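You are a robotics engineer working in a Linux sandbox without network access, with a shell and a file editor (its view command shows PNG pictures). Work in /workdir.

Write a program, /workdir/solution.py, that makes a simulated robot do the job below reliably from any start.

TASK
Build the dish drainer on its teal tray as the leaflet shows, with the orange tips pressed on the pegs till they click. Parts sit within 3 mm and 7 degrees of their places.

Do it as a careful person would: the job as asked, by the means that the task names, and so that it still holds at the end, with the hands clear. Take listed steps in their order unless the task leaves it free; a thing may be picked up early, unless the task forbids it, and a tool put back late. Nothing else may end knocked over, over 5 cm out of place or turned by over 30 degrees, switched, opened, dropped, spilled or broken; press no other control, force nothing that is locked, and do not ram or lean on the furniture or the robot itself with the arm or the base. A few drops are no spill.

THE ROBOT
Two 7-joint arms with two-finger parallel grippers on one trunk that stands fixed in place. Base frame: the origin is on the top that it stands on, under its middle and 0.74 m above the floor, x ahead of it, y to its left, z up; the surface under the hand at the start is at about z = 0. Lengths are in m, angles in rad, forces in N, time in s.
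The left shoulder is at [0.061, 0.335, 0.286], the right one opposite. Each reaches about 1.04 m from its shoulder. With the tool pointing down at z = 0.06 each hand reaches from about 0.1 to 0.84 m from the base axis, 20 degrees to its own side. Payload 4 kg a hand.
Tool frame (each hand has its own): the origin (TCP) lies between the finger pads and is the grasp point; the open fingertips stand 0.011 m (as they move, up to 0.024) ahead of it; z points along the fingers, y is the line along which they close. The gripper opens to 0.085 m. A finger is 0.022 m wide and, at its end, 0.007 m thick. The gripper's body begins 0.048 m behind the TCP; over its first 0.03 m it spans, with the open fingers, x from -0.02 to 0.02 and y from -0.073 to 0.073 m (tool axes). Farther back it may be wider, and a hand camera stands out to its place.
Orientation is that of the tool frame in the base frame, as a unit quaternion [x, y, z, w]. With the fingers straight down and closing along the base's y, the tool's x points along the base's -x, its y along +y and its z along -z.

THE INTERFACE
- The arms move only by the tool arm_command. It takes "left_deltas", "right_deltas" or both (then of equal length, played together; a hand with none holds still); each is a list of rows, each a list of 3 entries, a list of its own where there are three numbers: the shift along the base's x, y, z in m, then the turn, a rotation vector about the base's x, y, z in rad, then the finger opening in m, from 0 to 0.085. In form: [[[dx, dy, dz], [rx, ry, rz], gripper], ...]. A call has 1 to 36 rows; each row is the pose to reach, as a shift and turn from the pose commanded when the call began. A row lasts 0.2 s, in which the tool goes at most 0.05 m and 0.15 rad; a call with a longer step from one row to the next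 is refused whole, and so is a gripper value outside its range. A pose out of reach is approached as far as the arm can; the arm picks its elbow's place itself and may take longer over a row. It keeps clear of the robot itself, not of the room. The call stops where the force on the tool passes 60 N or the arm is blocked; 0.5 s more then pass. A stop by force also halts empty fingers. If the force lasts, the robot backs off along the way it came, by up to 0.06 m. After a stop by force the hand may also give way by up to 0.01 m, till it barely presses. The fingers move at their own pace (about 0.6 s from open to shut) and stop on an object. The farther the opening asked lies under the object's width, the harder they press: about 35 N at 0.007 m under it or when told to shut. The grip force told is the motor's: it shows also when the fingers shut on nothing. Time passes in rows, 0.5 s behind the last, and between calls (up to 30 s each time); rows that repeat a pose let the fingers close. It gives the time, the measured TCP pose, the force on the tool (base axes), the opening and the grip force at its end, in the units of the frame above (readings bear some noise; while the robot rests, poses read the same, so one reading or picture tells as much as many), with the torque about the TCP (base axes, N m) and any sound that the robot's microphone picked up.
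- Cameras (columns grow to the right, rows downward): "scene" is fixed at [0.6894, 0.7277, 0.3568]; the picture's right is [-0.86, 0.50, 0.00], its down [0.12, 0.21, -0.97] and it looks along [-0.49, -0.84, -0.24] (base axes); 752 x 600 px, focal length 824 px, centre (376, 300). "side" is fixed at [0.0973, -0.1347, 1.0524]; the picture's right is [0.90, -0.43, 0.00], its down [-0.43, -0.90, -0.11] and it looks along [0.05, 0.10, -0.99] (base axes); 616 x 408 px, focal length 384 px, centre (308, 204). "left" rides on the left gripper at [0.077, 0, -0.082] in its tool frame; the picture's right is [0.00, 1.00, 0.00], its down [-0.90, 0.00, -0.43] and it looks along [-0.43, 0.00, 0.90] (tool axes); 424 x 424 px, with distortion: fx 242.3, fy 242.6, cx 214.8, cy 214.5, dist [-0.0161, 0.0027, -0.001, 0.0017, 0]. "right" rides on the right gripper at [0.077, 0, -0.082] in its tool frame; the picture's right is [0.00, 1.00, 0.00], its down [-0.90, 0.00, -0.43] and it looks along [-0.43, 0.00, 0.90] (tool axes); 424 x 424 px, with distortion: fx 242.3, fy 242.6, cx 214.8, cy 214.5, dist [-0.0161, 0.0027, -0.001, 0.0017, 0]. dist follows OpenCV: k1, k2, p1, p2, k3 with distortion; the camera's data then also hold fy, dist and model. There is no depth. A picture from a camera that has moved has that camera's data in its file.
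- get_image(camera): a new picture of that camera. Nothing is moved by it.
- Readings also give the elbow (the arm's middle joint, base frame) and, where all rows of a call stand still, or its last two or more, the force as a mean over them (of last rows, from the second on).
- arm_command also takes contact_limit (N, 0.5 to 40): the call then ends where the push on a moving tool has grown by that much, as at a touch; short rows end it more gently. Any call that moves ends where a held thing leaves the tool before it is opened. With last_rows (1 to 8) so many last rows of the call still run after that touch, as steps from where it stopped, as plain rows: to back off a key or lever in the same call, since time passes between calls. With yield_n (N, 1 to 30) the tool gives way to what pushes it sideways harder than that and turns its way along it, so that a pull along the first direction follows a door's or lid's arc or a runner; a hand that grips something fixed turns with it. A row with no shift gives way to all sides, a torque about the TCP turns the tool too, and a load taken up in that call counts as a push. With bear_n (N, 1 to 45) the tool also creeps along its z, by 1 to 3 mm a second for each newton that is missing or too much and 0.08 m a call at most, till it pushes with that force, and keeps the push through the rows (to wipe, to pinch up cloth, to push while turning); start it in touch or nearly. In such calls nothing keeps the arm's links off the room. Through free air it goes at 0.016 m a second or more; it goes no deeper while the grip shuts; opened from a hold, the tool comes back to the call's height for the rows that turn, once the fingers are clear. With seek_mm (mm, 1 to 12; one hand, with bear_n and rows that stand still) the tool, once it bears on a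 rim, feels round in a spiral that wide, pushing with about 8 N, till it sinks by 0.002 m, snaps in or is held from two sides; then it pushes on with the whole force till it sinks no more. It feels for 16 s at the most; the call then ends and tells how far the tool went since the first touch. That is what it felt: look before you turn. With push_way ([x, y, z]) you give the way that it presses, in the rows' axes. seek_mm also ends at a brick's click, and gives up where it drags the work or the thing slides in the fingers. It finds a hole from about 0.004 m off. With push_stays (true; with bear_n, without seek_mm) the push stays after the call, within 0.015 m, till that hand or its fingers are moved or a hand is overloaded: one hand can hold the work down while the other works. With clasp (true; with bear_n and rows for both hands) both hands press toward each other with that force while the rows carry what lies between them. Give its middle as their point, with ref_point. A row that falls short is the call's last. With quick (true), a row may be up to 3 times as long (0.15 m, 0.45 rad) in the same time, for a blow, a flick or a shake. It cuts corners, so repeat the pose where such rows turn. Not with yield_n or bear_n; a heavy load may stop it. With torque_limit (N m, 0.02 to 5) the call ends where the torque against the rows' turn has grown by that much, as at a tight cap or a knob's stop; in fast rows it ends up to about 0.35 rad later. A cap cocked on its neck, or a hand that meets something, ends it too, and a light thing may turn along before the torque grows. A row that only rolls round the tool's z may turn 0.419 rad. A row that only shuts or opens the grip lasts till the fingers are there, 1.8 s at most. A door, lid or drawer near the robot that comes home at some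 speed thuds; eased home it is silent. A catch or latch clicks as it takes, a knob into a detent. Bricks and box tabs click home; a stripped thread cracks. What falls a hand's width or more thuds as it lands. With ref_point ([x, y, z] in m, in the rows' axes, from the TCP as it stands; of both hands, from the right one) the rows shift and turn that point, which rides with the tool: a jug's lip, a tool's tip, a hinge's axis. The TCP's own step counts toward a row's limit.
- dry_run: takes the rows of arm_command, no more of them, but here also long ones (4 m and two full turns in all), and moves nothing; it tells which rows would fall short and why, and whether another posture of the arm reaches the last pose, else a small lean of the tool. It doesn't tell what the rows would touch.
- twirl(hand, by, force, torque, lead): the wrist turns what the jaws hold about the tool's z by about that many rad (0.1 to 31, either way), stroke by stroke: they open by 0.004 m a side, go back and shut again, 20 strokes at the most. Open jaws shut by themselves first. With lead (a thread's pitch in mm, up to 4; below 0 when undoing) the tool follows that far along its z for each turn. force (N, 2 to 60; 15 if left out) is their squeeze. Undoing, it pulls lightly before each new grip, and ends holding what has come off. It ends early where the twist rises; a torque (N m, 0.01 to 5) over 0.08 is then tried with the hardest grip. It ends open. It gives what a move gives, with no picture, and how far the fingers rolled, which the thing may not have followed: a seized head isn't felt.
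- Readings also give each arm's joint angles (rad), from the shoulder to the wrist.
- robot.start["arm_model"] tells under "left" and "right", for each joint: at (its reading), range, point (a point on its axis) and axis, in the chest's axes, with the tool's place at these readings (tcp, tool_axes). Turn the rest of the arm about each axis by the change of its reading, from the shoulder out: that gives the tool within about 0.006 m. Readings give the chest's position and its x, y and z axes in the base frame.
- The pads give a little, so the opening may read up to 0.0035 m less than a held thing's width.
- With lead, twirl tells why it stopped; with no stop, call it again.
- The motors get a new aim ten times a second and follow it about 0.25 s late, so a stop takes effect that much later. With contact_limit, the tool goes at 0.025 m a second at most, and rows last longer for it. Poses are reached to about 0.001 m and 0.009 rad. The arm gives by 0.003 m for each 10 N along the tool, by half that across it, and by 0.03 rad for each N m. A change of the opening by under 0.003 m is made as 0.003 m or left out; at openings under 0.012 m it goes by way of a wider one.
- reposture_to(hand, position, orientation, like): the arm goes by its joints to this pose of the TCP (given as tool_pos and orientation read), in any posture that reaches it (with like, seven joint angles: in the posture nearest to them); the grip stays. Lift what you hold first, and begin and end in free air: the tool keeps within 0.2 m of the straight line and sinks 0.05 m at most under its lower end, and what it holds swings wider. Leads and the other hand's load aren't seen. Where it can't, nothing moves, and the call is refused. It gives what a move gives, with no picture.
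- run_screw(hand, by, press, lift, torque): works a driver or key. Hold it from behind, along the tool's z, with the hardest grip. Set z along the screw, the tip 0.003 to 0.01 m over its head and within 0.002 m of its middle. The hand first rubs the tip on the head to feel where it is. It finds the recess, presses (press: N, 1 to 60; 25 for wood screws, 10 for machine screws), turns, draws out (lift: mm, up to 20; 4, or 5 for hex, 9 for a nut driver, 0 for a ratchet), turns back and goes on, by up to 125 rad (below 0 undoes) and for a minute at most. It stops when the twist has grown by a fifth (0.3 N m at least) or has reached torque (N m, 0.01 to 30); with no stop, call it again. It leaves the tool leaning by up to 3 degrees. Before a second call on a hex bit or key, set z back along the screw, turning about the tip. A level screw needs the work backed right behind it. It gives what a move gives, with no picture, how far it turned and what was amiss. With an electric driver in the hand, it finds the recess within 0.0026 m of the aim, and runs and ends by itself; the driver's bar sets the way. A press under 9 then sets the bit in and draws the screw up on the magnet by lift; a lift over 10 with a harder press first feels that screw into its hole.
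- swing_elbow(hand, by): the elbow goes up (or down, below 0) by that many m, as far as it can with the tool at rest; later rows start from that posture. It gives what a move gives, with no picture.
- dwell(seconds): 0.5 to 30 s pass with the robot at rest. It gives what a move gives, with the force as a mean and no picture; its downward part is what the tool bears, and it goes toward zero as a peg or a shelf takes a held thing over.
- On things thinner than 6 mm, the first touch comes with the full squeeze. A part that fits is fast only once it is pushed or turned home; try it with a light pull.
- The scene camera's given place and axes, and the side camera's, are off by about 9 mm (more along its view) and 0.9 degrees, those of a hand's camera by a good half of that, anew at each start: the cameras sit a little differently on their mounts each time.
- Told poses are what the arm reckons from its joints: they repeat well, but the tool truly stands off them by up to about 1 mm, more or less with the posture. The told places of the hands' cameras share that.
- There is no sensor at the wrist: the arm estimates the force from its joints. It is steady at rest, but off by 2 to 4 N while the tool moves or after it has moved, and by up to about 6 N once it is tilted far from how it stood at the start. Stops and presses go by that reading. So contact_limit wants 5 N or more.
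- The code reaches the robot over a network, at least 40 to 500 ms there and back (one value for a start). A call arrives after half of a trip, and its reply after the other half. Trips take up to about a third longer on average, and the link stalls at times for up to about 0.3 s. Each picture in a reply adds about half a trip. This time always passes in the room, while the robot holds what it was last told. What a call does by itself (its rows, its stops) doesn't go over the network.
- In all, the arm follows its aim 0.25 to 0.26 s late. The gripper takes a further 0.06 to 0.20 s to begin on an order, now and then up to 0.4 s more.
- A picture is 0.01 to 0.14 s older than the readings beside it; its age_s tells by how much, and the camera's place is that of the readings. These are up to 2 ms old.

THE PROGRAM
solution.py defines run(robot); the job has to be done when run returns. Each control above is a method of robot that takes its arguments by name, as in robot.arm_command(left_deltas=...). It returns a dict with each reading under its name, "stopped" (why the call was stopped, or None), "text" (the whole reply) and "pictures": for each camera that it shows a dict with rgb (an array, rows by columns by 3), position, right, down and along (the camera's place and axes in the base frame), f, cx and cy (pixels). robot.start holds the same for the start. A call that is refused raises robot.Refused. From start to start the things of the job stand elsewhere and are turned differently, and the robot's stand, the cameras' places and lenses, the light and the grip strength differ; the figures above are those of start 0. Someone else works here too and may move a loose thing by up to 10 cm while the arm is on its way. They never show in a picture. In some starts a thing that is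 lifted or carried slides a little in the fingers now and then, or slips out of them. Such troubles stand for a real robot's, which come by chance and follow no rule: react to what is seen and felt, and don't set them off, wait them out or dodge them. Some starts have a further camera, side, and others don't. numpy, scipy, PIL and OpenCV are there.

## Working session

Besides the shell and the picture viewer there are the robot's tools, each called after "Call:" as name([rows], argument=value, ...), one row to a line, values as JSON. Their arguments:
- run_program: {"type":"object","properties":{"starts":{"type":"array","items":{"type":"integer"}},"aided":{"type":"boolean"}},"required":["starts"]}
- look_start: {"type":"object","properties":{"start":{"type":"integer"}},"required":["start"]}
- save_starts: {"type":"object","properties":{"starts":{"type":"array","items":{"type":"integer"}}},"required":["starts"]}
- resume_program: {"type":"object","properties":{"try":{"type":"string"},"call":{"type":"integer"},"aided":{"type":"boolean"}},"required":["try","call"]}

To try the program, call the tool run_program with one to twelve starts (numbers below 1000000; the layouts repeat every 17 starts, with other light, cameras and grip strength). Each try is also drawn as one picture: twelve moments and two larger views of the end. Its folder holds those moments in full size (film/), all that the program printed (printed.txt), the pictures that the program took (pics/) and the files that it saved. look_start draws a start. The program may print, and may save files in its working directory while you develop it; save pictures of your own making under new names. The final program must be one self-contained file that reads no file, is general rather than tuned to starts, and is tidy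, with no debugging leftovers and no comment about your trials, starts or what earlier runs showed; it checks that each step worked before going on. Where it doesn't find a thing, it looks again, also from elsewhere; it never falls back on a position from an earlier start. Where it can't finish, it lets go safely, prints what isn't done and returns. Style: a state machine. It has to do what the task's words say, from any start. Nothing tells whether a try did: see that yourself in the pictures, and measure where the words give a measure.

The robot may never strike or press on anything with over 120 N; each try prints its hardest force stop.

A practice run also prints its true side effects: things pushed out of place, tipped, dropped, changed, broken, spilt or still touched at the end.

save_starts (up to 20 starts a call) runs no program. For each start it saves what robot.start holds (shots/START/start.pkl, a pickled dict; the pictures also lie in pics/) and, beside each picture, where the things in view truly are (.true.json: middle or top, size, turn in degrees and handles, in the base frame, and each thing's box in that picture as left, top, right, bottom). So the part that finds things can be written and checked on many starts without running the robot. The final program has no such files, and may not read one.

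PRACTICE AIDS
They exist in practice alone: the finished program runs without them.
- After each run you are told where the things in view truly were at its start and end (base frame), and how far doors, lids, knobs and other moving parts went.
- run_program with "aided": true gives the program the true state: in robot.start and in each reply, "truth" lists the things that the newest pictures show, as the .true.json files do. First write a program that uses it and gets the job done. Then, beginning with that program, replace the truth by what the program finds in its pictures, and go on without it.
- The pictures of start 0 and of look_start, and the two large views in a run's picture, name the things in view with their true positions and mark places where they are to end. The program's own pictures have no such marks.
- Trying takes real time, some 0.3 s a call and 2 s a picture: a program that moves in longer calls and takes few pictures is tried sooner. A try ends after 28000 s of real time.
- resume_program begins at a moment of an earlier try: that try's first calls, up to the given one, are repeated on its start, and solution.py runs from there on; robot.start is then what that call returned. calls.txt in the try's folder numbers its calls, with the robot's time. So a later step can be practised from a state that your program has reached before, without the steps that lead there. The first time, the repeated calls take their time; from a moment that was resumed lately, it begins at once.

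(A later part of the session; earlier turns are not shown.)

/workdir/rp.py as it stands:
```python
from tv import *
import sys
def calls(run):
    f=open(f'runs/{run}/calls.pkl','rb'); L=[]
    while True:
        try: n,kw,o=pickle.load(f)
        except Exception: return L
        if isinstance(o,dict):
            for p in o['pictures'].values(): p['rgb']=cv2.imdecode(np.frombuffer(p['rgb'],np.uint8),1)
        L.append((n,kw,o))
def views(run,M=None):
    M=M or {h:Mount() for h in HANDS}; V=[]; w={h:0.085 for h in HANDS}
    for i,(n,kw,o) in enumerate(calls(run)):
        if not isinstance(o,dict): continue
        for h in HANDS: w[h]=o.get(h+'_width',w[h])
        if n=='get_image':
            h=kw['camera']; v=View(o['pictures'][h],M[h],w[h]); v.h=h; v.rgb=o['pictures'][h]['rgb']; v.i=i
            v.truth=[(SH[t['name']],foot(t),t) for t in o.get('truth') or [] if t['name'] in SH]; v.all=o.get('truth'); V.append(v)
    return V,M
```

```bash
cd /workdir; cat src/c_arm.py src/e_plan.py src/f_rig.py
```

```text
# ---------------------------------------------------------------- the arms

SHOULDER = {"left": np.array([0.06, 0.33, 0.286]), "right": np.array([0.06, -0.33, 0.286])}
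UPPER_ARM, FOREARM, WRIST_TO_TOOL = 0.4208, 0.3143, 0.3095
# Postures keep the elbow on top: azimuth, shoulder, elbow, forearm roll, wrist bend, wrist roll.
POSTURE_LOW = np.array([-2.6, -0.7, 0.45, -1.4, 0.35, -2.7])
POSTURE_HIGH = np.array([2.6, 1.6, 2.47, 1.4, 1.9, 2.7])
CAMERA_ON_TOOL = shift(0.077, 0, -0.082) @ turn("y", -25.4 * DEG) @ turn("z", 90 * DEG)


def posture_for(hand, tool):
    """Inverse kinematics for one tool pose or a stack of them."""
    wrist = tool[..., :3, 3] - WRIST_TO_TOOL * tool[..., :3, 2] - SHOULDER[hand]
    span = np.linalg.norm(wrist, axis=-1)
    cosine = (span ** 2 - UPPER_ARM ** 2 - FOREARM ** 2) / (2 * UPPER_ARM * FOREARM)
    elbow = np.arccos(np.clip(cosine, -1, 1))
    azimuth = np.arctan2(wrist[..., 1], wrist[..., 0])
    shoulder = np.arccos(wrist[..., 2] / span) - np.arctan2(
        FOREARM * np.sin(elbow), UPPER_ARM + FOREARM * np.cos(elbow))
    m = turn("y", -shoulder - elbow) @ turn("z", -azimuth) @ tool @ turn("z", math.pi)
    return np.stack([azimuth, shoulder, elbow, np.arctan2(m[..., 1, 2], m[..., 0, 2]),
                     np.arccos(np.clip(m[..., 2, 2], -1, 1)), np.arctan2(m[..., 2, 1], -m[..., 2, 0])], -1)


def tool_for(hand, posture):
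    """Forward kinematics for one posture or a stack of them."""
    azimuth, shoulder, elbow, roll, bend, wrist = np.moveaxis(posture, -1, 0)
    return (shift(*SHOULDER[hand]) @ turn("z", azimuth) @ turn("y", shoulder) @ shift(z=UPPER_ARM)
            @ turn("y", elbow) @ shift(z=FOREARM) @ turn("z", roll) @ turn("y", bend)
            @ turn("z", wrist + math.pi) @ shift(z=WRIST_TO_TOOL))


def joint_room(hand, tool):
    """How far (rad) the tightest joint stays from its limit; below 0 is out of reach."""
    posture = posture_for(hand, tool)
    return np.minimum(posture - POSTURE_LOW, POSTURE_HIGH - posture).min(-1)


def joint_angles(hand, posture):
    """The seven joint readings that belong to a posture."""
    side = 1 if hand == "left" else -1
    azimuth, shoulder, elbow, roll, bend, wrist = posture
    return [-side * azimuth, shoulder, 0.0, elbow, side * roll, bend, side * wrist]


def straight(start, end, stride=0.04, swing=0.13):
    """Row poses along the straight line from start to end."""
    distance, angle = gap(end, start)
    count = max(1, math.ceil(max(distance / stride, angle / swing)))
    return list(nudged(start, np.outer(np.arange(1, count + 1) / count, difference(end, start))))


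def sweep(hand, start, end):
    """Row poses from start to end that change the posture evenly, and so stay in reach."""
    first, last = posture_for(hand, start), posture_for(hand, end)
    share = np.linspace(0, 1, 41)
    fine = tool_for(hand, first + np.outer(share, last - first))
    lengths = np.linalg.norm(np.diff(fine[:, :3, 3], axis=0), axis=1)
    angles = Rotation.from_matrix(fine[1:, :3, :3] @ np.swapaxes(fine[:-1, :3, :3], 1, 2)).magnitude()
    rows = np.r_[0, np.cumsum(np.maximum(lengths / 0.04, angles / 0.135) + 1e-9)]
    share = np.interp(np.linspace(0, rows[-1], math.ceil(rows[-1]) + 1)[1:], rows, share)
    return list(tool_for(hand, first + np.outer(share, last - first)))



def fingertip(width):
    """How far the fingertips stand ahead of the tool's origin at an opening."""
    return math.sqrt(0.057 ** 2 - (width / 2 - 0.0054) ** 2) - 0.0323


@functools.lru_cache(maxsize=None)
def hand_solids(opening_mm):
    """Fingers, palm, camera and wrist in the tool's frame."""
    hand = Shape("hand", DARK)
    face, end = opening_mm / 2, fingertip(opening_mm * MM) / MM
    curl = 0.8 * (1 - opening_mm / 85)
    inner, outer = (face + 7.7, end - 44.5), (face + 25.7, end - 51)
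    knuckle = (30.6 + 31.7 * math.cos(curl - 0.12), -83.5 + 31.7 * math.sin(curl - 0.12))
    links = [((face + 3.7, end - 3.7), (face + 3.7, end - 38), 11, 3.7),
             ((face + 9, end - 23), (face + 10, end - 45), 11, 4),
             (inner, outer, 13.5, 6.5), ((13.2, -77.5), inner, 19.5, 6.5),
             (knuckle, outer, 13.5, 6), ((30.6, -83.5), knuckle, 13.5, 7)]
    for side in (-1, 1):
        for (y0, z0), (y1, z1), wide, thick in links:
            pose = shift(0, side * (y0 + y1) / 2, (z0 + z1) / 2) @ turn("x", math.atan2(side * (y0 - y1), z1 - z0))
            hand.solid(pose, (wide, thick, math.hypot(y1 - y0, z1 - z0) / 2 + thick))
    hand.block((-30, -38, -90), (30, 38, -64))
    hand.rod((0, 0, -90), (0, 0, -355), 46)
    hand.block((-75, -25, -130), (-30, 25, -80))
    hand.block((40, -45, -185), (75, 45, -145))
    return hand.solids


CAMERA_SOLIDS = Solids(CAMERA_ON_TOOL @ shift(z=-0.012), (0.017, 0.017, 0.017), [False])


# ---------------------------------------------------------------- things, and what the leaflet asks for

@dataclass(frozen=True)
class Grip:
    """A way to pinch a part (mm, degrees): the point, the yaws of the jaws and the width there."""
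    point: tuple
    yaws: tuple
    width: float
    lines: str  # the part's axes that lie flat on the pads: one for a rod, two for a face
    bites: tuple  # how far the fingertips may reach past the point, best first
    cost: float = 0.0

    def pinch(self, grasp):
        """The frame on the part with its x along the pads' line of touch and its y across the pads."""
        line = np.eye(3)["xyz".index(self.lines[0])]
        across = unit(grasp[:3, 1] * [axis not in self.lines for axis in "xyz"])
        return frame(np.multiply(self.point, MM), np.c_[line, across, np.cross(line, across)])

    def settled(self, grasp):
        """The nearest tool pose on the part in which the pads lie flat on it."""
        pinch = self.pinch(grasp)
        local = inverse(pinch) @ grasp
        local = frame([0, 0, 0], Rotation.align_vectors([[0, 1, 0]], [local[:3, 1]])[0].as_matrix()) @ local
        return pinch @ shift(y=-local[1, 3]) @ local

    def play(self):
        """How much the part may slide and turn between the pads, in the frame of the pinch."""
        return spread_of((1.5, 0.4, 1.5), (2.5 if len(self.lines) == 1 else 0.1, 2.5, 0.1))


@dataclass(frozen=True)
class Kind:
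    """How a shape is looked for and handled (mm, degrees)."""
    mark: tuple  # the middle of a patch that shows from above
    colour: int
    patch: float  # how wide that patch is
    doubt: float  # how far from the mark it may seem to lie
    sure: float  # from this quality on, a fit that was searched for counts
    turns: int  # in so many equal turns about its z the shape looks the same
    falls: tuple = ()  # how else it may come to lie, as (axis, degrees)
    grips: tuple = ()


ALL_ROUND = tuple(range(0, 360, 15))
KINDS = {
    TRAY: Kind((0, 0, 18), TEAL, 200, 72, 0.25, 1),
    HOOP_STAND: Kind((0, 0, 94), GREY, 20, 70, 0.36, 2),
    PEG_STAND: Kind((0, 66, 92), YELLOW, 25, 15, 0.33, 1),
    HOOP: Kind((0, 0, 84.5), GREY, 20, 18, 0.4, 2, (("y", 90),), (
        Grip((0, 0, 84.5), (90, 270), 13, "y", (12, 8)),
        *(Grip((0, side * 40, 58), (0, 180), 8, "z", (6, 0, -4, -7), 3) for side in (-1, 1)))),
    CUP: Kind((0, 0, 70), GREY, 70, 24, 0.48, 2, (("y", 90), ("x", 90), ("x", 180)), (
        Grip((0, 0, 62), (90, 270), 54, "yz", (12,)), Grip((0, 0, 62), (0, 180), 68, "xz", (12,), 0.3))),
    DIVIDER: Kind((0, 0, 60), YELLOW, 40, 24, 0.45, 2, (("x", 90),), (
        Grip((0, 0, 86), (0, 180), 12, "xz", (7,)), Grip((0, 0, 86), (90, 270), 28, "yz", (3, -1, -4), 3))),
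    PEG: Kind((0, 0, 52), WOOD, 20, 24, 0.4, 24, (("y", 90),), (
        Grip((0, 0, 82), ALL_ROUND, 12, "z", (12, 6, 0, -4)),)),
    TIP: Kind((0, 0, 9), ORANGE, 19, 6, 0.4, 24, (("y", 90), ("y", 180)), (
        Grip((0, 0, 8), ALL_ROUND, 19, "z", (5.5, 4, 2.5, 1, -0.5, -2)),)),
}


@dataclass(eq=False)
class Body:
    """A thing on the table. On a host it has a seat there, and moves along with it."""
    shape: Shape
    pose: np.ndarray
    host: "Body" = None
    seat: np.ndarray = None


@dataclass(eq=False)
class Slot:
    """Where a part belongs: its seat on the part in another slot, and how deep it goes in."""
    name: str
    shape: Shape
    base: "Slot" = None
    seat: np.ndarray = None
    depth: float = 0.0
    part: Body = None
    setbacks: int = 0


def leaflet_slots():
    """The leaflet's steps in their order, the tray first."""
    tray = Slot("tray", TRAY)
    hoops = [Slot(f"hoop {i + 1}", HOOP, tray, shift(x * MM, 0, 14 * MM), 16 * MM) for i, x in enumerate(HOOP_SOCKETS)]
    cup = Slot("cutlery cup", CUP, tray, shift(RECESS[0] * MM, RECESS[1] * MM, 14 * MM), 12 * MM)
    divider = Slot("divider", DIVIDER, cup, shift(z=4 * MM), 74 * MM)
    pegs = [Slot(f"peg {i + 1}", PEG, tray, shift(x * MM, y * MM, 14 * MM), 20 * MM) for i, (x, y) in enumerate(PEG_SOCKETS)]
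    tips = [Slot(f"tip {i + 1}", TIP, peg, shift(z=94.5 * MM), 10.5 * MM) for i, peg in enumerate(pegs)]
    return [tray, *hoops, cup, divider, *pegs, *tips]


def fixed_solids():
    """The robot's own camera post and the feet of its arms."""
    robot = Shape("robot", DARK)
    robot.rod((0, 0, 0), (0, 0, 90), 48)
    robot.block((-80, -28, 70), (72, 28, 125))
    robot.rod((0, 0, 100), (-150, 0, 800), 25)
    for side in (-1, 1):
        robot.rod((60, side * 330, 0), (60, side * 330, 350), 55)
    return robot.solids


ROBOT_SOLIDS = fixed_solids()


# ---------------------------------------------------------------- planning

CRUISE = 0.14  # what travels stays over this height, above every part
TAKING_PLAY, LEAVING_PLAY = 14 * MM, 9 * MM  # the jaws open this much wider than a part
LEANS = np.radians([0, 8, 16, 23, 30, 37, 45, 53, 60, -10, -20, -30, -40, -50, -60])


@functools.lru_cache(maxsize=None)
def hand_skin(opening_mm):
    return (hand_solids(opening_mm) + CAMERA_SOLIDS).skin(7 * MM)


def clearance(points, poses, obstacles):
    """The least distance from the obstacles of points that ride through the poses."""
    least = 1.0
    for pose in poses:
        world = moved(pose, points)
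        low = world[world[:, 2] < 0.13]
        near = obstacles.near(pose[:3, 3], 0.3)
        tall = near.poses[:, 2, 3] + near.halves.max(1) > 0.125
        least = min(least, Solids(near.poses[tall], near.halves[tall], near.rounds[tall]).distance(world).min(),
                    near.near(pose[:3, 3], 0.16).distance(low).min(initial=1.0))
    return least


def lifted(pose, points, level=CRUISE):
    """The pose raised till the points that ride on it are all over a level."""
    return shift(z=max(0.0, level - moved(pose, points)[:, 2].min())) @ pose


def route(hand, start, goal, points, obstacles, lowest=CRUISE):
    """Row poses up, across and down that keep the riding points clear, or None."""
    for level in np.arange(lowest, 0.45, 0.04):
        up, over = lifted(start, points, level), lifted(goal, points, level)
        across = sweep(hand, up, over)
        enough = min(0.025, clearance(points, [up, over], obstacles)) - MM
        if clearance(points, across, obstacles) > enough and moved(np.array(across), points)[..., 2].min() > lowest - 0.008:
            return straight(start, up) + [up] + across + [over] + straight(over, goal)
    return None


def reach_cost(hand, tools):
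    """How awkward the tool poses are for an arm; infinite where it can't take them."""
    room = joint_room(hand, tools)
    beyond = np.maximum(tools[..., 1, 3] * (-1 if hand == "left" else 1) - 0.1, 0)
    return np.where(room < 0, np.inf, 6 * np.maximum(0.14 - room, 0) + 10 * beyond)


def room_cost(tool, opening, width, obstacles):
    """How tight it is for the hand to come straight down to a pose and work its jaws there."""
    wide, shut = hand_skin(round(opening / MM)), hand_skin(round(width / MM))
    if moved(tool, shut)[:, 2].min() < 2 * MM:
        return np.inf
    gap_left = clearance(wide, shift(z=np.array([0, 0.015, 0.04, 0.09])) @ tool, obstacles)
    return np.inf if gap_left < 1.5 * MM else 2.5 * max(1 - gap_left / 0.012, 0) ** 2 + max(1 - gap_left / 0.03, 0) / 3


@dataclass
class Plan:
    """One part's way: the tool's pose on the part, and the turn that the part gets in its seat."""
    hand: str
    part: Body
    grip: Grip
    grasp: np.ndarray
    spin: np.ndarray
    cost: float

    @property
    def width(self):
        return self.grip.width * MM

    def resembles(self, other):
        return self.hand == other.hand and self.part is other.part and gap(self.grasp, other.grasp)[1] < 0.45


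def grasps_of(shape):
    """Every tool pose on a shape, with its grip and its cost."""
    for grip in KINDS[shape].grips:
        yaw, lean, bite = grid(np.radians(grip.yaws), LEANS, np.array(grip.bites) * MM)
        poses = (shift(*np.multiply(grip.point, MM)) @ turn("z", yaw) @ turn("y", -lean) @ TOOL_DOWN
                 @ shift(z=bite - fingertip(grip.width * MM)))
        costs = grip.cost + np.abs(lean) * np.where(lean < 0, 6, 1.6) + (bite.max() - bite) * 80
        yield from zip(poses, itertools.repeat(grip), costs)


def plans_for(part, seat, obstacles, hand_costs, held=None):
    """Ways to bring a part to a seat, best first. With `held` (grasp, grip) it is in the hand already."""
    grasps, grips, costs = map(np.array, zip(*([(*held, 0.0)] if held else grasps_of(part.shape))))
    spins = turn("z", np.linspace(0, 2 * math.pi, KINDS[part.shape].turns, endpoint=False))
    picks, puts = part.pose @ grasps, (seat @ spins)[None] @ grasps[:, None]
    options = []
    for hand, hand_cost in hand_costs.items():
        taking = 0 if held else reach_cost(hand, picks) + reach_cost(hand, shift(z=0.12) @ picks) / 2
        taking += 0 if held else np.where(np.abs(picks[:, 2, 1]) > 0.35, np.inf, 3 * np.abs(picks[:, 2, 1]))
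        travel = np.abs(posture_for(hand, puts) - posture_for(hand, picks)[:, None]).sum(-1)
        total = ((hand_cost + costs + taking)[:, None] + 0.06 * travel
                 + reach_cost(hand, puts) + reach_cost(hand, shift(z=0.12) @ puts) / 2)
        options += [(total[g, s], hand, g, s) for g, s in zip(*np.nonzero(np.isfinite(total)))]
    known = {}

    def room(tool, grip, play):
        key = (np.round(tool, 4) + 0.0).tobytes()
        if key not in known:
            known[key] = room_cost(tool, grip.width * MM + play, grip.width * MM, obstacles)
        return known[key]

    waiting = []
    for cost, hand, g, s in sorted(options, key=lambda option: option[0]):
        while waiting and waiting[0].cost <= cost:
            yield waiting.pop(0)
        cost += 0 if held else room(picks[g], grips[g], TAKING_PLAY)
        cost += room(puts[g, s], grips[g], LEAVING_PLAY) if np.isfinite(cost) else 0
        if np.isfinite(cost):
            waiting.append(Plan(hand, part, grips[g], grasps[g], spins[s], cost))
            waiting.sort(key=lambda plan: plan.cost)
    yield from waiting


def looking_at(target, distance, yaw, slant):
    """Tool poses whose camera sees a point from a distance, `slant` off the vertical, above the fingers."""
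    camera = (shift(*target) @ turn("z", yaw) @ turn("y", -slant) @ shift(z=distance) @ turn("y", -0.15)
              @ TOOL_DOWN @ turn("z", 90 * DEG))
    return camera @ inverse(CAMERA_ON_TOOL)


def viewpoints(hand, start, points, obstacles, target, distance, slants, count, lowest=CRUISE):
    """Up to `count` clear tool poses that see a point from different sides, in a short order."""
    yaw, slant = grid(np.radians(ALL_ROUND), np.radians(slants))
    tools = looking_at(target, distance, yaw, slant)
    travel = np.abs(posture_for(hand, tools) - posture_for(hand, start)).sum(-1)
    costs = reach_cost(hand, tools) + 0.1 * travel
    costs[moved(tools, points)[..., 2].min(-1) < lowest] = np.inf
    chosen = []
    while len(chosen) < count and np.isfinite(costs.min()):
        best = np.argmin(costs)
        costs[best] = np.inf
        if clearance(points, tools[best][None], obstacles) > 0.03:
            chosen.append(tools[best])
            costs += 3 * np.exp(4 * (np.cos(yaw - yaw[best]) - 1)) + 0.2 * (slant == slant[best])
    chosen.sort(key=lambda tool: posture_for(hand, tool)[-1])
    rolls = [abs(posture_for(hand, tool)[-1] - posture_for(hand, start)[-1]) for tool in chosen]
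    return chosen if not chosen or rolls[0] <= rolls[-1] else chosen[::-1]


def free_spot(hand, tool, points, obstacles):
    """The tool's pose, turned as it is, in which its load stands on the clearest part of the table."""
    load = moved(tool, points)
    foot = load[np.argmin(load[:, 2])]
    spots = np.c_[(*grid(np.arange(0.15, 0.48, 0.02), np.arange(-0.32, 0.33, 0.02), [0.0]),)]
    tools = shift(*(spots - foot).T) @ tool
    room = np.minimum(obstacles.distance(spots + [0, 0, 0.02]), 0.1)
    return tools[np.argmin(reach_cost(hand, tools) + np.linalg.norm(spots - foot, axis=1) - 40 * room)]


def parking(hand):
    side = 1 if hand == "left" else -1
    return shift(0.24, side * 0.56, 0.35) @ turn("z", -side * 100 * DEG) @ TOOL_DOWN


# ---------------------------------------------------------------- the robot

class Rig:
    """The robot's controls and readings, in terms of poses."""

    def __init__(self, robot):
        self.robot, self.reading, self.heard = robot, robot.start, []
        self.mounts = {hand: Mount() for hand in HANDS}
        self.openings = dict.fromkeys(HANDS, 0.085)

    def note(self, reply):
        self.reading = reply
        self.heard.append(str(reply.get("heard") or ""))

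    @property
    def clock(self):
        return self.reading["clock"]

    def tool(self, hand):
        return frame(self.reading[f"{hand}_tool_pos"], Rotation.from_quat(self.reading[f"{hand}_orientation"]).as_matrix())

    def width(self, hand):
        return self.reading[f"{hand}_width"]

    def force(self, hand):
        return np.array(self.reading[f"{hand}_force"])

    def rows(self, hand, poses):
        steps = [difference(pose, self.tool(hand)) for pose in poses]
        return {f"{hand}_deltas": [[step[:3].tolist(), step[3:].tolist(), float(self.openings[hand])] for step in steps]}

    def play(self, hand, poses, **options):
        """Runs through the poses; tells whether the tool got to the last one."""
        for first in range(0, len(poses), 20):
            batch = poses[first:first + 20]
            self.note(self.robot.arm_command(**self.rows(hand, batch), **options))
            distance, angle = gap(self.tool(hand), batch[-1])
            if self.reading["stopped"] or distance > 6 * MM or angle > 0.05:
                return False
        return True

    def line(self, hand, goal, stride=0.04, **options):
        return self.play(hand, straight(self.tool(hand), goal, stride) + [goal], **options)

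    def jaws(self, hand, opening):
        self.openings[hand] = opening
        self.play(hand, [self.tool(hand)] * 2)

    def unload(self, hand):
        """Takes back the push with which the arm bears down."""
        push = self.force(hand)[2]
        if push > 4:
            self.line(hand, shift(z=0.3 * MM * (push - 2)) @ self.tool(hand))

    def reposture(self, hand, goal):
        self.note(self.robot.reposture_to(
            hand=hand, position=goal[:3, 3].tolist(), orientation=Rotation.from_matrix(goal[:3, :3]).as_quat().tolist(),
            like=[float(angle) for angle in joint_angles(hand, posture_for(hand, goal))]))

    def look(self, hand):
        reply = self.robot.get_image(camera=hand)
        self.heard.append(str(reply.get("heard") or ""))
        return View(reply["pictures"][hand], self.mounts[hand], self.width(hand))
```

```bash
cd /workdir; cat src/g_table.py; sed -n 1,215p src/h_job.py
```

```text
# ---------------------------------------------------------------- what is on the table

SEEN = {TRAY: 0.56, HOOP_STAND: 0.38, PEG_STAND: 0.38, HOOP: 0.38, CUP: 0.38, DIVIDER: 0.38, PEG: 0.32, TIP: 0.35}
ON_TABLE = spread_of((3, 3, 1), (0.25, 0.25, 2.5))
IN_SOCKET = spread_of((0.7, 0.7, 1.2), (1.5, 2, 1.5))


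def rests(shape, fallen):
    """Stacks of the poses in which a shape may rest with its mark over the origin, and the mark's height."""
    kind, skin = KINDS[shape], shape.solids.skin(10 * MM)
    for axis, degrees in (("z", 0),) + (kind.falls if fallen else ()):
        lying = turn(axis, degrees * DEG)
        mark, points = moved(lying, np.array([kind.mark]) * MM)[0], moved(lying, skin)
        floor, reach = points[:, 2].min(), np.linalg.norm(points[:, :2] - mark[:2], axis=1).max()
        span = 2 * math.pi / (1 if degrees % 180 else kind.turns)
        yaws = np.linspace(0, span, math.ceil(span / min(0.018 / reach, 0.53)), endpoint=False)
        yield turn("z", yaws) @ shift(*-mark[:2], -floor) @ lying, mark[2] - floor


def look_for(whole, shape, views, others, count, fallen=False, near=None):
    """Fits, best first, for `count` things of a shape: wherever its colour shows, or all round a place."""
    kind, guesses = KINDS[shape], []
    radius = kind.doubt * MM if near is None else 0.03
    for poses, height in rests(shape, fallen):
        if near is None:
            spots = patches(views, others, kind.colour, height, kind.patch * MM, 4 * count)
        else:
            spots = np.c_[(*grid(*[np.arange(-2, 3) * 2 * radius] * 2),)] + near[:2]
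        guesses += [shift(*spot[:2]) @ poses for spot in spots]
    fits = search(whole, guesses, radius, views, others, spread_of((6, 6, 2), (0.7, 0.7, 5)), 3 + 2 * count)
    return sorted(fits, key=lambda found: -found.quality - 0.05 * found.pose[2, 2])


def misfit(pose, seat):
    """How far a part's foot is beside and above its seat, and how much it leans there."""
    offset = inverse(seat) @ pose
    return math.hypot(*offset[:2, 3]), offset[2, 3], math.acos(min(offset[2, 2], 1))


class Table:
    """The things that have been found, and how they ride on each other."""

    def __init__(self):
        self.bodies = []

    def add(self, shape, pose, host=None, seat=None):
        body = Body(shape, pose, host, seat)
        self.bodies.append(body)
        for part, place in STOCK.get(shape, ()):
            self.add(part, pose @ place, body, place)
        return body

    def having(self, shape):
        return [body for body in self.bodies if body.shape is shape]

    def riders(self, body):
        """Everything that moves along with a body."""
        direct = [other for other in self.bodies if other.host is body]
        return direct + [rider for other in direct for rider in self.riders(other)]

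    def solids(self, *without):
        return sum((body.shape.solids.at(body.pose) for body in self.bodies if body not in without), ROBOT_SOLIDS)

    def apart(self, body):
        """A body's shape together with its riders, and the solids of everything else."""
        riders = self.riders(body)
        whole = body.shape.carrying([(r.shape, inverse(body.pose) @ r.pose) for r in riders], body.shape in STOCK)
        return whole, self.solids(body, *riders).grown(MM)

    def move(self, body, pose):
        for rider in self.riders(body):
            rider.pose = pose @ inverse(body.pose) @ rider.pose
        body.pose = pose

    def confirm(self, body, views, spreads=None, pivot=None):
        """Refits a body where it is believed to be; tells whether it shows there.

        Of several spreads, a later one counts only where its fit is clearly better.
        """
        if body.host:
            expected, usual = body.host.pose @ body.seat, IN_SOCKET * (2 if body.host.shape in STOCK else 1)
        else:
            expected, usual = levelled(body.pose) if body.shape in (TRAY, *STOCK) else body.pose, ON_TABLE
        whole, others = self.apart(body)
        fits = [fit(whole, expected, views, others, spread, pivot) for spread in spreads or [usual]]
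        found = fits[np.argmax([found.quality - 0.06 * rank for rank, found in enumerate(fits)])]
        shows = found.quality > SEEN[body.shape]
        if shows:
            self.move(body, found.pose)
        return shows

    def discover(self, shape, views, count):
        """Adds up to `count` things of a shape that stand on the table anywhere in the views."""
        whole, added = shape.carrying(STOCK.get(shape, ()), True), []
        for found in look_for(whole, shape, views, self.solids().grown(MM), count):
            new = all(gap(found.pose, body.pose)[0] > 15 * MM for body in added)
            if new and len(added) < count and found.quality > KINDS[shape].sure:
                added.append(self.add(shape, found.pose))
        return added

    def discover_leaflets(self, views):
        """Adds the leaflets that stand along the back of the table, and the wall behind them."""
        guesses = [shift(0.56, y) @ turn("z", np.radians(np.arange(-108, -70, 6))) for y in np.arange(-0.7, 0.5, 0.15)]
        for found in search(LEAFLET, guesses, 0.1, views, self.solids(), spread_of((8, 8, 3), (0.7, 0.7, 4)), 12):
            if found.quality > 0.3 and all(gap(found.pose, body.pose)[0] > 0.4 for body in self.having(LEAFLET)):
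                self.add(LEAFLET, levelled(found.pose))
        if self.having(LEAFLET) and not self.having(WALL):
            self.add(WALL, shift(max(body.pose[0, 3] for body in self.having(LEAFLET)) + 0.13))

    def rediscover(self, body, views):
        """Finds a body that was moved or has fallen; tells whether it did."""
        whole, others = self.apart(body)
        mark = moved(body.pose, np.array([KINDS[body.shape].mark]) * MM)[0]
        for near in (None, mark):
            for found in look_for(whole, body.shape, views, others, 1, True, near)[:1]:
                if found.quality > max(KINDS[body.shape].sure, SEEN[body.shape] - 0.05):
                    body.host = None
                    self.move(body, found.pose)
                    return True
        return False


# ---------------------------------------------------------------- the job

State = enum.Enum("State", "START SURVEY CALIBRATE TAKE_STOCK CHOOSE APPROACH GRASP CARRY ALIGN INSERT PRESS "
                           "RELEASE CHECK FIND RECOVER SET_DOWN INSPECT LEAVE DONE")
OVER_LEAFLETS = 0.3
SURVEY_SPOTS = ((0.2, 0.36), (0.46, 0.3), (0.27, 0.06))
WANTED = {HOOP_STAND: 1, PEG_STAND: 1, CUP: 1, TIP: 3}
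FEELING = [np.eye(4)] + [shift(1.5 * MM * math.cos(a), 1.5 * MM * math.sin(a)) for a in np.radians([0, 180, 60, 240, 120, 300])]
MOST_SETBACKS = 7
TIME_ALLOWED = 1200
DOWN = [0, 0, -1]


class Blocked(Exception):
    """A move had no clear way, or didn't get to its end."""


class Job:
    """The state machine: each state is the method of its name, which returns the next state."""

    def __init__(self, robot):
        self.rig, self.table, self.slots = Rig(robot), Table(), leaflet_slots()
        self.slot, self.plan, self.failed_plans = self.slots[0], None, []
        self.hold = None  # while a part is in the hand, the tool's pose on it
        self.active, self.calibrated, self.views = None, [], []
        self.surveys, self.inspections = 0, 0
        self.lost, self.after_finding, self.tray_just_found, self.missing = None, None, False, []

    def run(self):
        state = State.START
        while state is not State.DONE:
            if self.rig.clock > TIME_ALLOWED or self.slot.setbacks > MOST_SETBACKS + 3:
                state = State.LEAVE
            try:
                state = getattr(self, state.name.lower())()
            except (Blocked, self.rig.robot.Refused):
                self.slot.setbacks += 1
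                state = State.DONE if state is State.LEAVE else State.RECOVER
        undone = [slot.name for slot in self.slots if not slot.part]
        print("Not done: " + ", ".join(undone) + "." if undone else "The dish drainer is built.")

    # ---- moving and looking

    @property
    def tray(self):
        return self.slots[0].part

    @property
    def holding(self):
        return self.hold is not None

    def carried(self, hand):
        return [self.plan.part] if self.holding and hand == self.plan.hand else []

    def riding(self, hand):
        """Points of the hand and of what it holds, in the tool's frame."""
        points = hand_skin(round(max(self.rig.width(hand), self.rig.openings[hand]) / MM))
        for part in self.carried(hand):
            points = np.r_[points, moved(inverse(self.plan.grasp), part.shape.solids.skin(10 * MM))]
        return points

    def travel(self, hand, goal, lowest=CRUISE):
        if self.active not in (None, hand):
            self.park()
        self.active = hand
        rows = route(hand, self.rig.tool(hand), goal, self.riding(hand), self.table.solids(*self.carried(hand)), lowest)
        if rows is None or not self.rig.play(hand, rows + [goal]):
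            raise Blocked

    def park(self):
        hand = self.active
        self.travel(hand, parking(hand), CRUISE if self.calibrated else OVER_LEAFLETS)
        self.rig.reposture(hand, parking(hand))
        self.active = None

    def rise(self, hand, level=CRUISE):
        self.rig.line(hand, lifted(self.rig.tool(hand), self.riding(hand), level), 0.02)

    def look(self, hand):
        for part in self.carried(hand):
            part.pose = self.rig.tool(hand) @ inverse(self.plan.grasp)
        return self.rig.look(hand)

    def look_round(self, hand, target, distance, slants, count, lowest=CRUISE):
        """Pictures of a point from several sides."""
        views, obstacles = [], self.table.solids(*self.carried(hand))
        for tool in viewpoints(hand, self.rig.tool(hand), self.riding(hand), obstacles, target, distance, slants, count, lowest):
            self.travel(hand, tool, lowest - 0.01)
            views.append(self.look(hand))
            for part in self.carried(hand):
                views[-1].hand += part.shape.solids.at(part.pose)
        return views

    def overview(self, hands):
        """Pictures of the whole table from high up, from other places each time."""
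        scatter, views = np.random.default_rng(self.surveys).uniform(-0.06, 0.06, 2) * (self.surveys > 0), []
        self.surveys += 1
        lowest = CRUISE if self.calibrated else OVER_LEAFLETS + 0.01
        for hand in sorted(hands, key=lambda hand: hand != self.active):
            for x, y in SURVEY_SPOTS + scatter:
                views += self.look_round(hand, (x, y if hand == "left" else -y, 0), 0.48, (0, 10, 20), 1, lowest)
        return views

    def nearest_hand(self, place):
        return min(HANDS, key=lambda hand: np.linalg.norm(SHOULDER[hand] - place) - 0.2 * (hand == self.active))

    # ---- the part in work

    def seat(self):
        """The pose that the part is to have."""
        return self.slot.base.part.pose @ self.slot.seat @ self.plan.spin

    def tool_over_seat(self, height):
        """The tool's pose with the part upright, its foot that high over the seat."""
        seat, tray = self.seat(), self.tray.pose
        return frame(seat[:3, 3] + height * seat[:3, 2], (tray @ levelled(inverse(tray) @ seat))[:3, :3]) @ self.plan.grasp

    def height_left(self):
        """How far the held part still is over its seat."""
        return misfit(self.rig.tool(self.plan.hand) @ inverse(self.plan.grasp), self.seat())[1]

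    def still_holding(self):
        if self.holding and abs(self.rig.width(self.plan.hand) - self.plan.width) > 4.5 * MM:
            self.plan.part.pose, self.hold = self.rig.tool(self.plan.hand) @ inverse(self.plan.grasp), None
        return self.holding

    def open_jaws(self, play):
        self.rig.jaws(self.plan.hand, min(self.plan.width + play, 0.085))
        self.hold = None

    def put_aside(self):
        """Lowers the held part till it touches a free place of the table, and lets go."""
        hand, part = self.plan.hand, self.plan.part
        goal = free_spot(hand, self.rig.tool(hand), self.riding(hand), self.table.solids(part))
        self.travel(hand, lifted(goal, self.riding(hand)))
        self.rig.line(hand, shift(z=-3 * MM) @ goal, 0.005, contact_limit=7)
        part.pose = self.rig.tool(hand) @ inverse(self.plan.grasp)
        self.open_jaws(TAKING_PLAY)
        self.rise(hand)

    def sits_right(self, part, views):
        """Whether the pictures show a part in its seat, as closely as the task asks."""
        self.table.confirm(self.tray, views)
        if not self.table.confirm(part, views):
            return False
        beside, above, lean = misfit(part.pose, part.host.pose @ part.seat)
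        return beside < 3 * MM and above < 3 * MM and lean < 7 * DEG

    def lose(self, body, then):
        self.slot.setbacks += 1
        self.lost, self.after_finding = body, then
        return State.FIND

    def sight(self):
        """Measures the held part and its seat in one picture; gives the state to go to where that fails."""
        hand, part, base, grip = self.plan.hand, self.plan.part, self.slot.base.part, self.plan.grip
        if not self.still_holding():
            return self.lose(part, State.CHOOSE)
        view, tool = self.look(hand), self.rig.tool(hand)
        shown = [self.table.confirm(body, [view]) for body in dict.fromkeys([self.tray, base])]
        if not any(shown) and not self.tray_just_found:
            return self.lose(self.tray, State.CARRY)
        part.pose = tool @ inverse(self.hold)
        spreads = [grip.play() * wider for wider in (1, 4)]
        if not self.table.confirm(part, [view], spreads, part.pose @ grip.pinch(self.hold)):
            raise Blocked
        self.plan.grasp = inverse(part.pose) @ tool
        slid, turned = gap(self.plan.grasp, self.hold)
        if slid > 3 * MM or turned > 3 * DEG:
            self.hold = grip.settled(self.plan.grasp)
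            return self.replan()
        return None

    def replan(self):
        """Sees whether a part that slid in the fingers can still be set in, and turned which way."""
        old = self.plan
        plans = plans_for(old.part, self.slot.base.part.pose @ self.slot.seat, self.table.solids(old.part),
                          {old.hand: 0}, (old.grasp, old.grip))
        self.plan = next(plans, old)
        if self.plan is old:
            self.slot.setbacks += 1
            return State.SET_DOWN
        return State.CARRY if gap(self.plan.spin, old.spin)[1] > 0.01 else None

    # ---- the states

    def start(self):
        for hand in HANDS:
            self.rise(hand, OVER_LEAFLETS + 0.05)
        for hand in HANDS:
            self.rig.reposture(hand, parking(hand))
        self.active = None
        return State.SURVEY

    def survey(self):
        """Finds the tray, and the leaflets that the hands have to keep clear of."""
        if self.surveys > 3:
            return State.LEAVE
        self.table, self.calibrated = Table(), []
        self.views = self.overview(HANDS)
        self.slots[0].part = next(iter(self.table.discover(TRAY, self.views, 1)), None)
        self.table.discover_leaflets(self.views)
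        return State.CALIBRATE if self.tray and (self.table.having(LEAFLET) or self.surveys > 1) else State.SURVEY

    def calibrate(self):
        """Finds how each hand's camera truly sits, from pictures of the tray."""
        hand = next(hand for hand in HANDS[::-1] if hand not in self.calibrated)
        views = self.look_round(hand, self.tray.pose[:3, 3], 0.3, (10, 28), 5)
        found = views and calibrate(TRAY, self.tray.pose, views)
        if not found or found.quality < 0.62:
            self.rig.mounts[hand].error = np.zeros(7)
            return State.SURVEY
        self.table.move(self.tray, found.pose)
```

```bash
cd /workdir; sed -n 215,430p src/h_job.py; cat mk.sh build.sh rec.py log.py
```

```text
        self.table.move(self.tray, found.pose)
        self.views += views
        self.calibrated.append(hand)
        return State.TAKE_STOCK if len(self.calibrated) == len(HANDS) else State.CALIBRATE

    def take_stock(self):
        """Finds the parts, in the pictures at hand or else in new ones."""
        views, self.views, complete = self.views or self.overview(HANDS), [], True
        for shape, count in WANTED.items():
            unknown = count - len(self.table.having(shape))
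            if unknown > 0:
                complete &= len(self.table.discover(shape, views, unknown)) == unknown
        return State.CHOOSE if complete or self.surveys > 2 else State.TAKE_STOCK

    def choose(self):
        """Takes the leaflet's next step, and picks the part, the hand and the grasp for it."""
        open_slots = [slot for slot in self.slots[1:] if not slot.part and slot.base.part and slot.setbacks < MOST_SETBACKS]
        if not open_slots:
            return State.INSPECT
        self.slot, placed = open_slots[0], [slot.part for slot in self.slots]
        parts = [part for part in self.table.having(self.slot.shape) if part not in placed]
        if not parts:
            self.slot.setbacks += 2
            missing = [body for body in self.missing if body.shape is self.slot.shape]
            return self.lose(missing[0], State.CHOOSE) if missing else State.TAKE_STOCK
        seat, begun = self.slot.base.part.pose @ self.slot.seat, self.plan and self.plan.part
        plans = heapq.merge(*(plans_for(part, seat, self.table.solids(part),
                                        {hand: 0.4 * (hand != self.active) + 20 * (part is not begun) for hand in HANDS})
                              for part in parts), key=lambda plan: plan.cost)
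        plan = next((plan for plan in plans if not any(plan.resembles(other) for other in self.failed_plans)), None)
        if plan is None:
            self.failed_plans = []
            return self.lose(parts[self.slot.setbacks % len(parts)], State.CHOOSE)
        self.plan = plan
        return State.APPROACH

    def approach(self):
        """Looks at the part from close by, to see that it is still there and just where."""
        hand, part = self.plan.hand, self.plan.part
        self.rig.openings[hand] = min(self.plan.width + TAKING_PLAY, 0.085)
        self.travel(hand, lifted(part.pose @ self.plan.grasp @ shift(z=-0.06), self.riding(hand)))
        views = [self.look(hand)]
        if part.host:
            self.table.confirm(part.host, views)
        return State.GRASP if self.table.confirm(part, views) else self.lose(part, State.CHOOSE)

    def grasp(self):
        """Goes down to the part, sees it between the fingers, and takes it."""
        hand, part = self.plan.hand, self.plan.part
        goal = part.pose @ self.plan.grasp
        self.rig.line(hand, lifted(goal, self.riding(hand)))
        arrived = self.rig.line(hand, goal, 0.01, contact_limit=12)
        if not self.table.confirm(part, [self.look(hand)]):
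            return self.lose(part, State.CHOOSE)
        if not arrived:
            raise Blocked
        self.rig.jaws(hand, max(self.plan.width - 10 * MM, 0))
        self.hold = self.plan.grip.settled(inverse(part.pose) @ self.rig.tool(hand))
        if not self.still_holding():
            self.failed_plans.append(self.plan)
            self.open_jaws(TAKING_PLAY)
            return self.lose(part, State.CHOOSE)
        part.host, self.plan.grasp = None, self.hold
        self.rig.line(hand, shift(z=0.03) @ self.rig.tool(hand), 0.01)
        return State.CARRY

    def carry(self):
        """Brings the part high over its seat."""
        hand = self.plan.hand
        if not self.still_holding():
            return self.lose(self.plan.part, State.CHOOSE)
        if self.slot.setbacks >= MOST_SETBACKS:
            return State.SET_DOWN
        self.travel(hand, lifted(self.tool_over_seat(self.slot.depth + 0.03), self.riding(hand)))
        return self.sight() or State.ALIGN

    def align(self):
        """Lowers the part to just over its seat, correcting by the pictures."""
        hand = self.plan.hand
        for clear in np.array([18, 4, 4, 4]) * MM:
            if not self.rig.line(hand, self.tool_over_seat(self.slot.depth + clear), 0.01, contact_limit=10):
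                raise Blocked
            trouble = self.sight()
            if trouble:
                return trouble
            if clear < 5 * MM and misfit(self.plan.part.pose, self.seat())[0] < 0.7 * MM:
                break
        return State.INSERT

    def insert(self):
        """Lowers the part into its seat; where it meets the rim instead, it feels for the opening."""
        hand, depth = self.plan.hand, self.slot.depth
        firmly_held = len(self.plan.grip.lines) > 1
        self.rig.heard.clear()
        for offset in FEELING[:1] if firmly_held else FEELING:
            mouth, inside, home = (offset @ self.tool_over_seat(height) for height in (depth + 3 * MM, depth - 6 * MM, -2 * MM))
            rows = straight(self.rig.tool(hand), mouth, 2 * MM) + straight(mouth, inside, 2 * MM) + straight(inside, home, 4 * MM)
            self.rig.play(hand, rows, contact_limit=7)
            if firmly_held and self.still_holding() and self.height_left() > 3.5 * MM:
                self.rig.play(hand, [self.rig.tool(hand)] * 5, bear_n=10, seek_mm=4, push_way=DOWN)
            if not self.still_holding():
                return self.lose(self.plan.part, State.CHOOSE)
            if self.height_left() < depth - 4 * MM:
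                return State.PRESS
        self.tray_just_found = False
        return self.lose(self.tray, State.CARRY)

    def press(self):
        """Presses the part home, a tip till it clicks."""
        hand, part = self.plan.hand, self.plan.part
        for force in (25, 35) if part.shape is TIP else (12, 25):
            if not self.is_home():
                self.rig.play(hand, [self.rig.tool(hand)] * 5, bear_n=force, push_way=DOWN)
                self.rig.unload(hand)
        if not self.still_holding():
            return self.lose(part, State.CHOOSE)
        part.host, part.seat, part.pose = self.slot.base.part, self.slot.seat @ self.plan.spin, self.seat()
        if self.is_home() and self.sits_right(part, [self.rig.look(hand)]):
            return State.RELEASE
        part.host = None
        raise Blocked

    def is_home(self):
        if self.plan.part.shape is TIP:
            return "snap" in "".join(self.rig.heard)
        return self.height_left() < 3 * MM

    def release(self):
        hand = self.plan.hand
        self.rig.unload(hand)
        self.open_jaws(LEAVING_PLAY)
        self.rig.line(hand, lifted(shift(z=0.04) @ self.rig.tool(hand), self.riding(hand)), 0.015)
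        return State.CHECK

    def check(self):
        """Sees that the part stayed in its seat."""
        hand, part = self.plan.hand, self.plan.part
        if not self.sits_right(part, [self.look(hand)]) and not self.sits_right(part, self.close_views(part)):
            return self.lose(part, State.CHOOSE)
        self.slot.part, self.failed_plans, self.tray_just_found = part, [], False
        return State.CHOOSE

    def close_views(self, body):
        place = body.pose[:3, 3] * [1, 1, 0]
        hand = self.plan.hand if self.holding else self.nearest_hand(place)
        self.rise(self.active or hand)
        if not self.holding:
            self.rig.openings[hand] = 0.085
        return self.look_round(hand, place, 0.42 if self.holding else 0.33, (10, 25), 3)

    def find(self):
        """Looks for a lost thing round where it was, then all over the table."""
        body = self.lost
        if body in self.missing:
            self.missing.remove(body)
            self.table.bodies.append(body)
        for wide in (False, True):
            views = self.overview([self.plan.hand] if self.holding else HANDS) if wide else self.close_views(body)
            host = body.host
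            if host and (self.table.confirm(host, views) or self.table.rediscover(host, views)) and self.table.confirm(body, views):
                return self.after_finding
            if self.table.rediscover(body, views):
                self.tray_just_found |= body is self.tray
                return self.after_finding
        if body is self.tray:
            return State.LEAVE
        self.table.bodies.remove(body)
        self.missing.append(body)
        return State.CHOOSE

    def recover(self):
        """Backs off after a move that failed."""
        had_part, has_part = self.holding, self.still_holding()
        if self.active:
            self.rise(self.active)
        if len(self.calibrated) < len(HANDS):
            return State.START
        if had_part:
            return State.CARRY if has_part else self.lose(self.plan.part, State.CHOOSE)
        if self.plan:
            self.failed_plans.append(self.plan)
        return State.CHOOSE

    def set_down(self):
        """Lets go of a part that can't be set in as it is held."""
        self.put_aside()
        return self.lose(self.plan.part, State.CHOOSE)

    def inspect(self):
        """Looks at the whole drainer from two sides; what has left its seat is done again."""
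        self.inspections += 1
        middle = self.tray.pose[:3, 3] + [0, 0, 0.05]
        views = self.look_round(self.nearest_hand(middle), middle, 0.33, (15, 30), 2)
        for slot in self.slots[1:]:
            part = slot.part
            if part and not self.sits_right(part, views) and not self.sits_right(part, self.close_views(part)):
                self.slot, slot.part = slot, None
                if self.inspections < 3:
                    return self.lose(part, State.CHOOSE)
        return State.LEAVE

    def leave(self):
        if self.still_holding():
            self.put_aside()
        if self.active:
            self.park()
        return State.DONE


def run(robot):
    Job(robot).run()
cd /workdir; cat src/*.py > core.py; cat core.py rec.py log.py > solution.py; python -m pyflakes core.py 2>/dev/null; python -c "import solution"
cd /workdir; cat src/*.py > core.py


# ---- dev recorder
import pickle as _pk, time as _tm, traceback as _tb
class Recorder:
    def __init__(s, robot):
        s._r = robot; s.Refused = robot.Refused; s.start = robot.start; s._f = open('calls.pkl', 'wb'); s.n = 0; s.clock = 0
        s._dump('start', {}, robot.start)
    def _dump(s, name, kw, o):
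        if isinstance(o, dict):
            s.clock = o.get('clock', s.clock); s.truth = o.get('truth')
            o = dict(o); o['pictures'] = {k: dict(p, rgb=cv2.imencode('.png', np.asarray(p['rgb'], np.uint8))[1].tobytes()) for k, p in (o.get('pictures') or {}).items()}
        _pk.dump((name, kw, o), s._f); s._f.flush(); s.n += 1
    def __getattr__(s, name):
        f = getattr(s._r, name)
        def call(**kw):
            if s.n > 600: raise SystemExit('too many calls')
            try: o = f(**kw)
            except s.Refused as e:
                s._dump(name, kw, 'REFUSED ' + str(e)); raise
            s._dump(name, kw, o); return o
        return call


# ---- dev logging
_LOG = []
def _log(*a):
    with open('log.txt', 'a') as f: print(*a, file=f)
_SH = {'drainer tray': TRAY, 'plate hoop': HOOP, 'cup peg': PEG, 'cutlery cup': CUP, 'cup divider': DIVIDER, 'peg tip': TIP, 'hoop block': HOOP_STAND, 'peg block': PEG_STAND}
_R = [None]; _last = [None]
_fit = fit
def fit(shape, pose, views, others, spread, pivot=None):
    _last[0] = _fit(shape, pose, views, others, spread, pivot)
    _all.append(_last[0])
    if _in[0]:
        so = lambda s: (s.poses, s.halves, s.rounds)
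        with open('fits.pkl', 'ab') as f: _pk.dump(dict(n=_R[0].n, name=shape.name, solids=so(shape.solids), edges=shape.edges.astype(np.float32), pose=pose, views=[(v.n, v.mount.error) for v in views], others=so(others), spread=spread, pivot=pivot, result=_last[0].pose, q=_last[0].quality), f)
    return _last[0]
_in = [False]; _all = []
_look = Rig.look
def look(self, hand):
    v = _look(self, hand); v.n = _R[0].n; return v
Rig.look = look
def _mid(shape):
    p = shape.solids.skin(0.01); return (p.min(0) + p.max(0)) / 2
def _vs_truth(body):
    c = [t for t in (getattr(_R[0], 'truth', None) or []) if _SH.get(t['name']) is body.shape]
    if not c: return ''
    m = moved(body.pose, _mid(body.shape)[None])[0]; t = min(c, key=lambda t: np.linalg.norm(m - t['centre']))
    return f" err {((m - t['centre']) * 1000).round(1)} ttilt {t['tilt']}"
def _tilt(p): return round(math.degrees(math.acos(min(p[2, 2], 1))), 1)
_confirm = Table.confirm
def confirm(self, body, views, spread=None, pivot=None):
    before = body.pose; _in[0] = True; _all.clear(); ok = _confirm(self, body, views, spread, pivot); _in[0] = False; f = next((x for x in _all if x.pose is body.pose), _last[0]); d = difference(f.pose, before)
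    _log(f"     #{_R[0].n} {body.shape.name} {'ok' if ok else 'NO'} q{f.quality:.2f}{'(' + '/'.join(f'{x.quality:.2f}' for x in _all) + ')' if len(_all) > 1 else ''} s{f.shown:.0f} d{(d[:3] * 1000).round(1)} r{math.degrees(np.linalg.norm(d[3:])):.1f} tilt {_tilt(f.pose)}" + _vs_truth(body))
    return ok
Table.confirm = confirm
_search = search
def search(shape, *a, **k):
    F = _search(shape, *a, **k)
    _log('     search', shape.name, ' | '.join(f'q{f.quality:.2f} s{f.shown:.0f} {(f.pose[:3, 3] * 1000).round()} t{_tilt(f.pose):.0f}' for f in F[:5])); return F
search.__name__ = 'search'
_play = Rig.play
def play(self, hand, poses, **o):
    ok = _play(self, hand, poses, **o); r = self.reading
    if not ok or r.get('heard') or 'bear_n' in o:
        d = difference(self.tool(hand), poses[-1])
        _log(f"     #{_R[0].n} play {o} off {(d[:3] * 1000).round(1)} F{r[hand + '_force']} w{r[hand + '_width'] * 1000:.1f} {(r['stopped'] or 'SHORT ' + str(r[hand + '_joint angles']))[:75] if not ok else ''} {r.get('heard') or ''}")
    return ok
Rig.play = play
def _wrap(name):
    f = getattr(Job, name)
    def g(self):
        t = _tm.process_time()
        try: s = f(self)
        except Exception as e:
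            _log(f'  {name} RAISED {e!r} line', _tb.extract_tb(e.__traceback__)[1].line); _LOG.append(f'{self.slot.name}:{name}!')
            if name in ('insert', 'press'): _log('     left', round(self.height_left() * 1000, 1))
            raise
        x = ''
        if name == 'choose' and s is State.APPROACH:
            p = self.plan; x = f'==== {self.slot.name} {p.hand} lean {math.degrees(math.asin(-p.grasp[2, 0])):.0f} cost {p.cost % 20:.1f} at {(p.part.pose[:3, 3] * 1000).round()} tilt {_tilt(p.part.pose)}'
        if name in ('align', 'insert', 'check', 'carry') and s is not State.FIND and self.plan:
            o = inverse(self.seat()) @ self.plan.part.pose; x = f'misfit {(o[:3, 3] * 1000).round(1)} lean {_tilt(o)} w{self.rig.width(self.plan.hand) * 1000:.1f}'
        if name in ('insert', 'press') and self.holding: x += f' left {self.height_left() * 1000:.1f}'
        if name == 'calibrate': x = str({h: (m.error * [1e3, 1e3, 1e3, 57, 57, 57, 100]).round(1) for h, m in self.rig.mounts.items()})
        if s is State.SET_DOWN: _LOG.append(f'{self.slot.name}:{name}>set down')
        if s is State.FIND: _LOG.append(f'{self.slot.name}:{name}>lost {self.lost.shape.name}')
        _log(f'  {name} -> {s.name} #{_R[0].n} t{_R[0].clock:.0f} cpu{_tm.process_time() - t:.1f} {x}'); return s
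    setattr(Job, name, g)
for _s in State:
    if _s is not State.DONE: _wrap(_s.name.lower())
def run(robot):
    np.set_printoptions(suppress=True, linewidth=250)
    _R[0] = Recorder(robot)
    try: Job(_R[0]).run()
    finally: print('; '.join(_LOG)[:600])
```

```bash
cd /workdir; ls runs; ls runs/013_0* | head -30; cat lg.sh tr.py; grep -c "left the tool" runs/*/log.txt 2>/dev/null | grep -v ":0"
```

```text
002_start0
003_start0
004_start0
005_start6
006_start0
007_start0
007_start1
007_start10
007_start3
009_start1
009_start11
009_start12
009_start13
009_start14
009_start15
009_start2
009_start4
009_start5
009_start7
009_start8
009_start9
010_start0
010_start3
011_start0
011_start3
011_start4
011_start6
012_start0
012_start1
012_start2
012_start3
012_start4
012_start6
013_start0
013_start1
013_start2
013_start3
013_start4
013_start5
013_start6
013_start7
rp
# lg.sh RUN 'slot' [N] : the log of one slot
awk -v p="==== $2" 'index($0,"====") {on=index($0,p)>0} on' runs/${1/./_start}/log.txt | sed -e 's/ cpu[0-9.]*//; s/^ *//; s/  */ /g; s/\[ /[/g; s/the force on the tool changed.*//; s/ttilt/tt/' | head -${3:-40} | cut -c1-${4:-150}
# tr.py RUN a b name : true places along the calls
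from rp import *
L=calls(sys.argv[1].replace('.','_start')); a,b=map(int,sys.argv[2:4]); last=None
for i in range(a-1,b):
    n,kw,o=L[i]
    if not isinstance(o,dict): print(i+1,n,o); continue
    T=[(np.round(np.array(t['centre'])*1000).astype(int).tolist(),t['yaw'],t['tilt']) for t in o.get('truth') or [] if sys.argv[4] in t['name']]
    h=next((h for h in HANDS if h+'_deltas' in kw),None)
    print(i+1,n[:3],h and len(kw[h+'_deltas']),o.get('clock',''),h and (np.round(np.array(o[h+'_tool_pos'])*1000).astype(int).tolist(),o[h+'_width']),(o.get('stopped') or '')[:70],o.get('heard') or '',T if T!=last else ''); last=T
runs/010_start0/log.txt:2
runs/010_start3/log.txt:1
runs/012_start2/log.txt:1
runs/013_start0/log.txt:1
runs/013_start2/log.txt:1
runs/013_start3/log.txt:1
runs/013_start7/log.txt:1ls: cannot access 'runs/013_0*': No such file or directory
```

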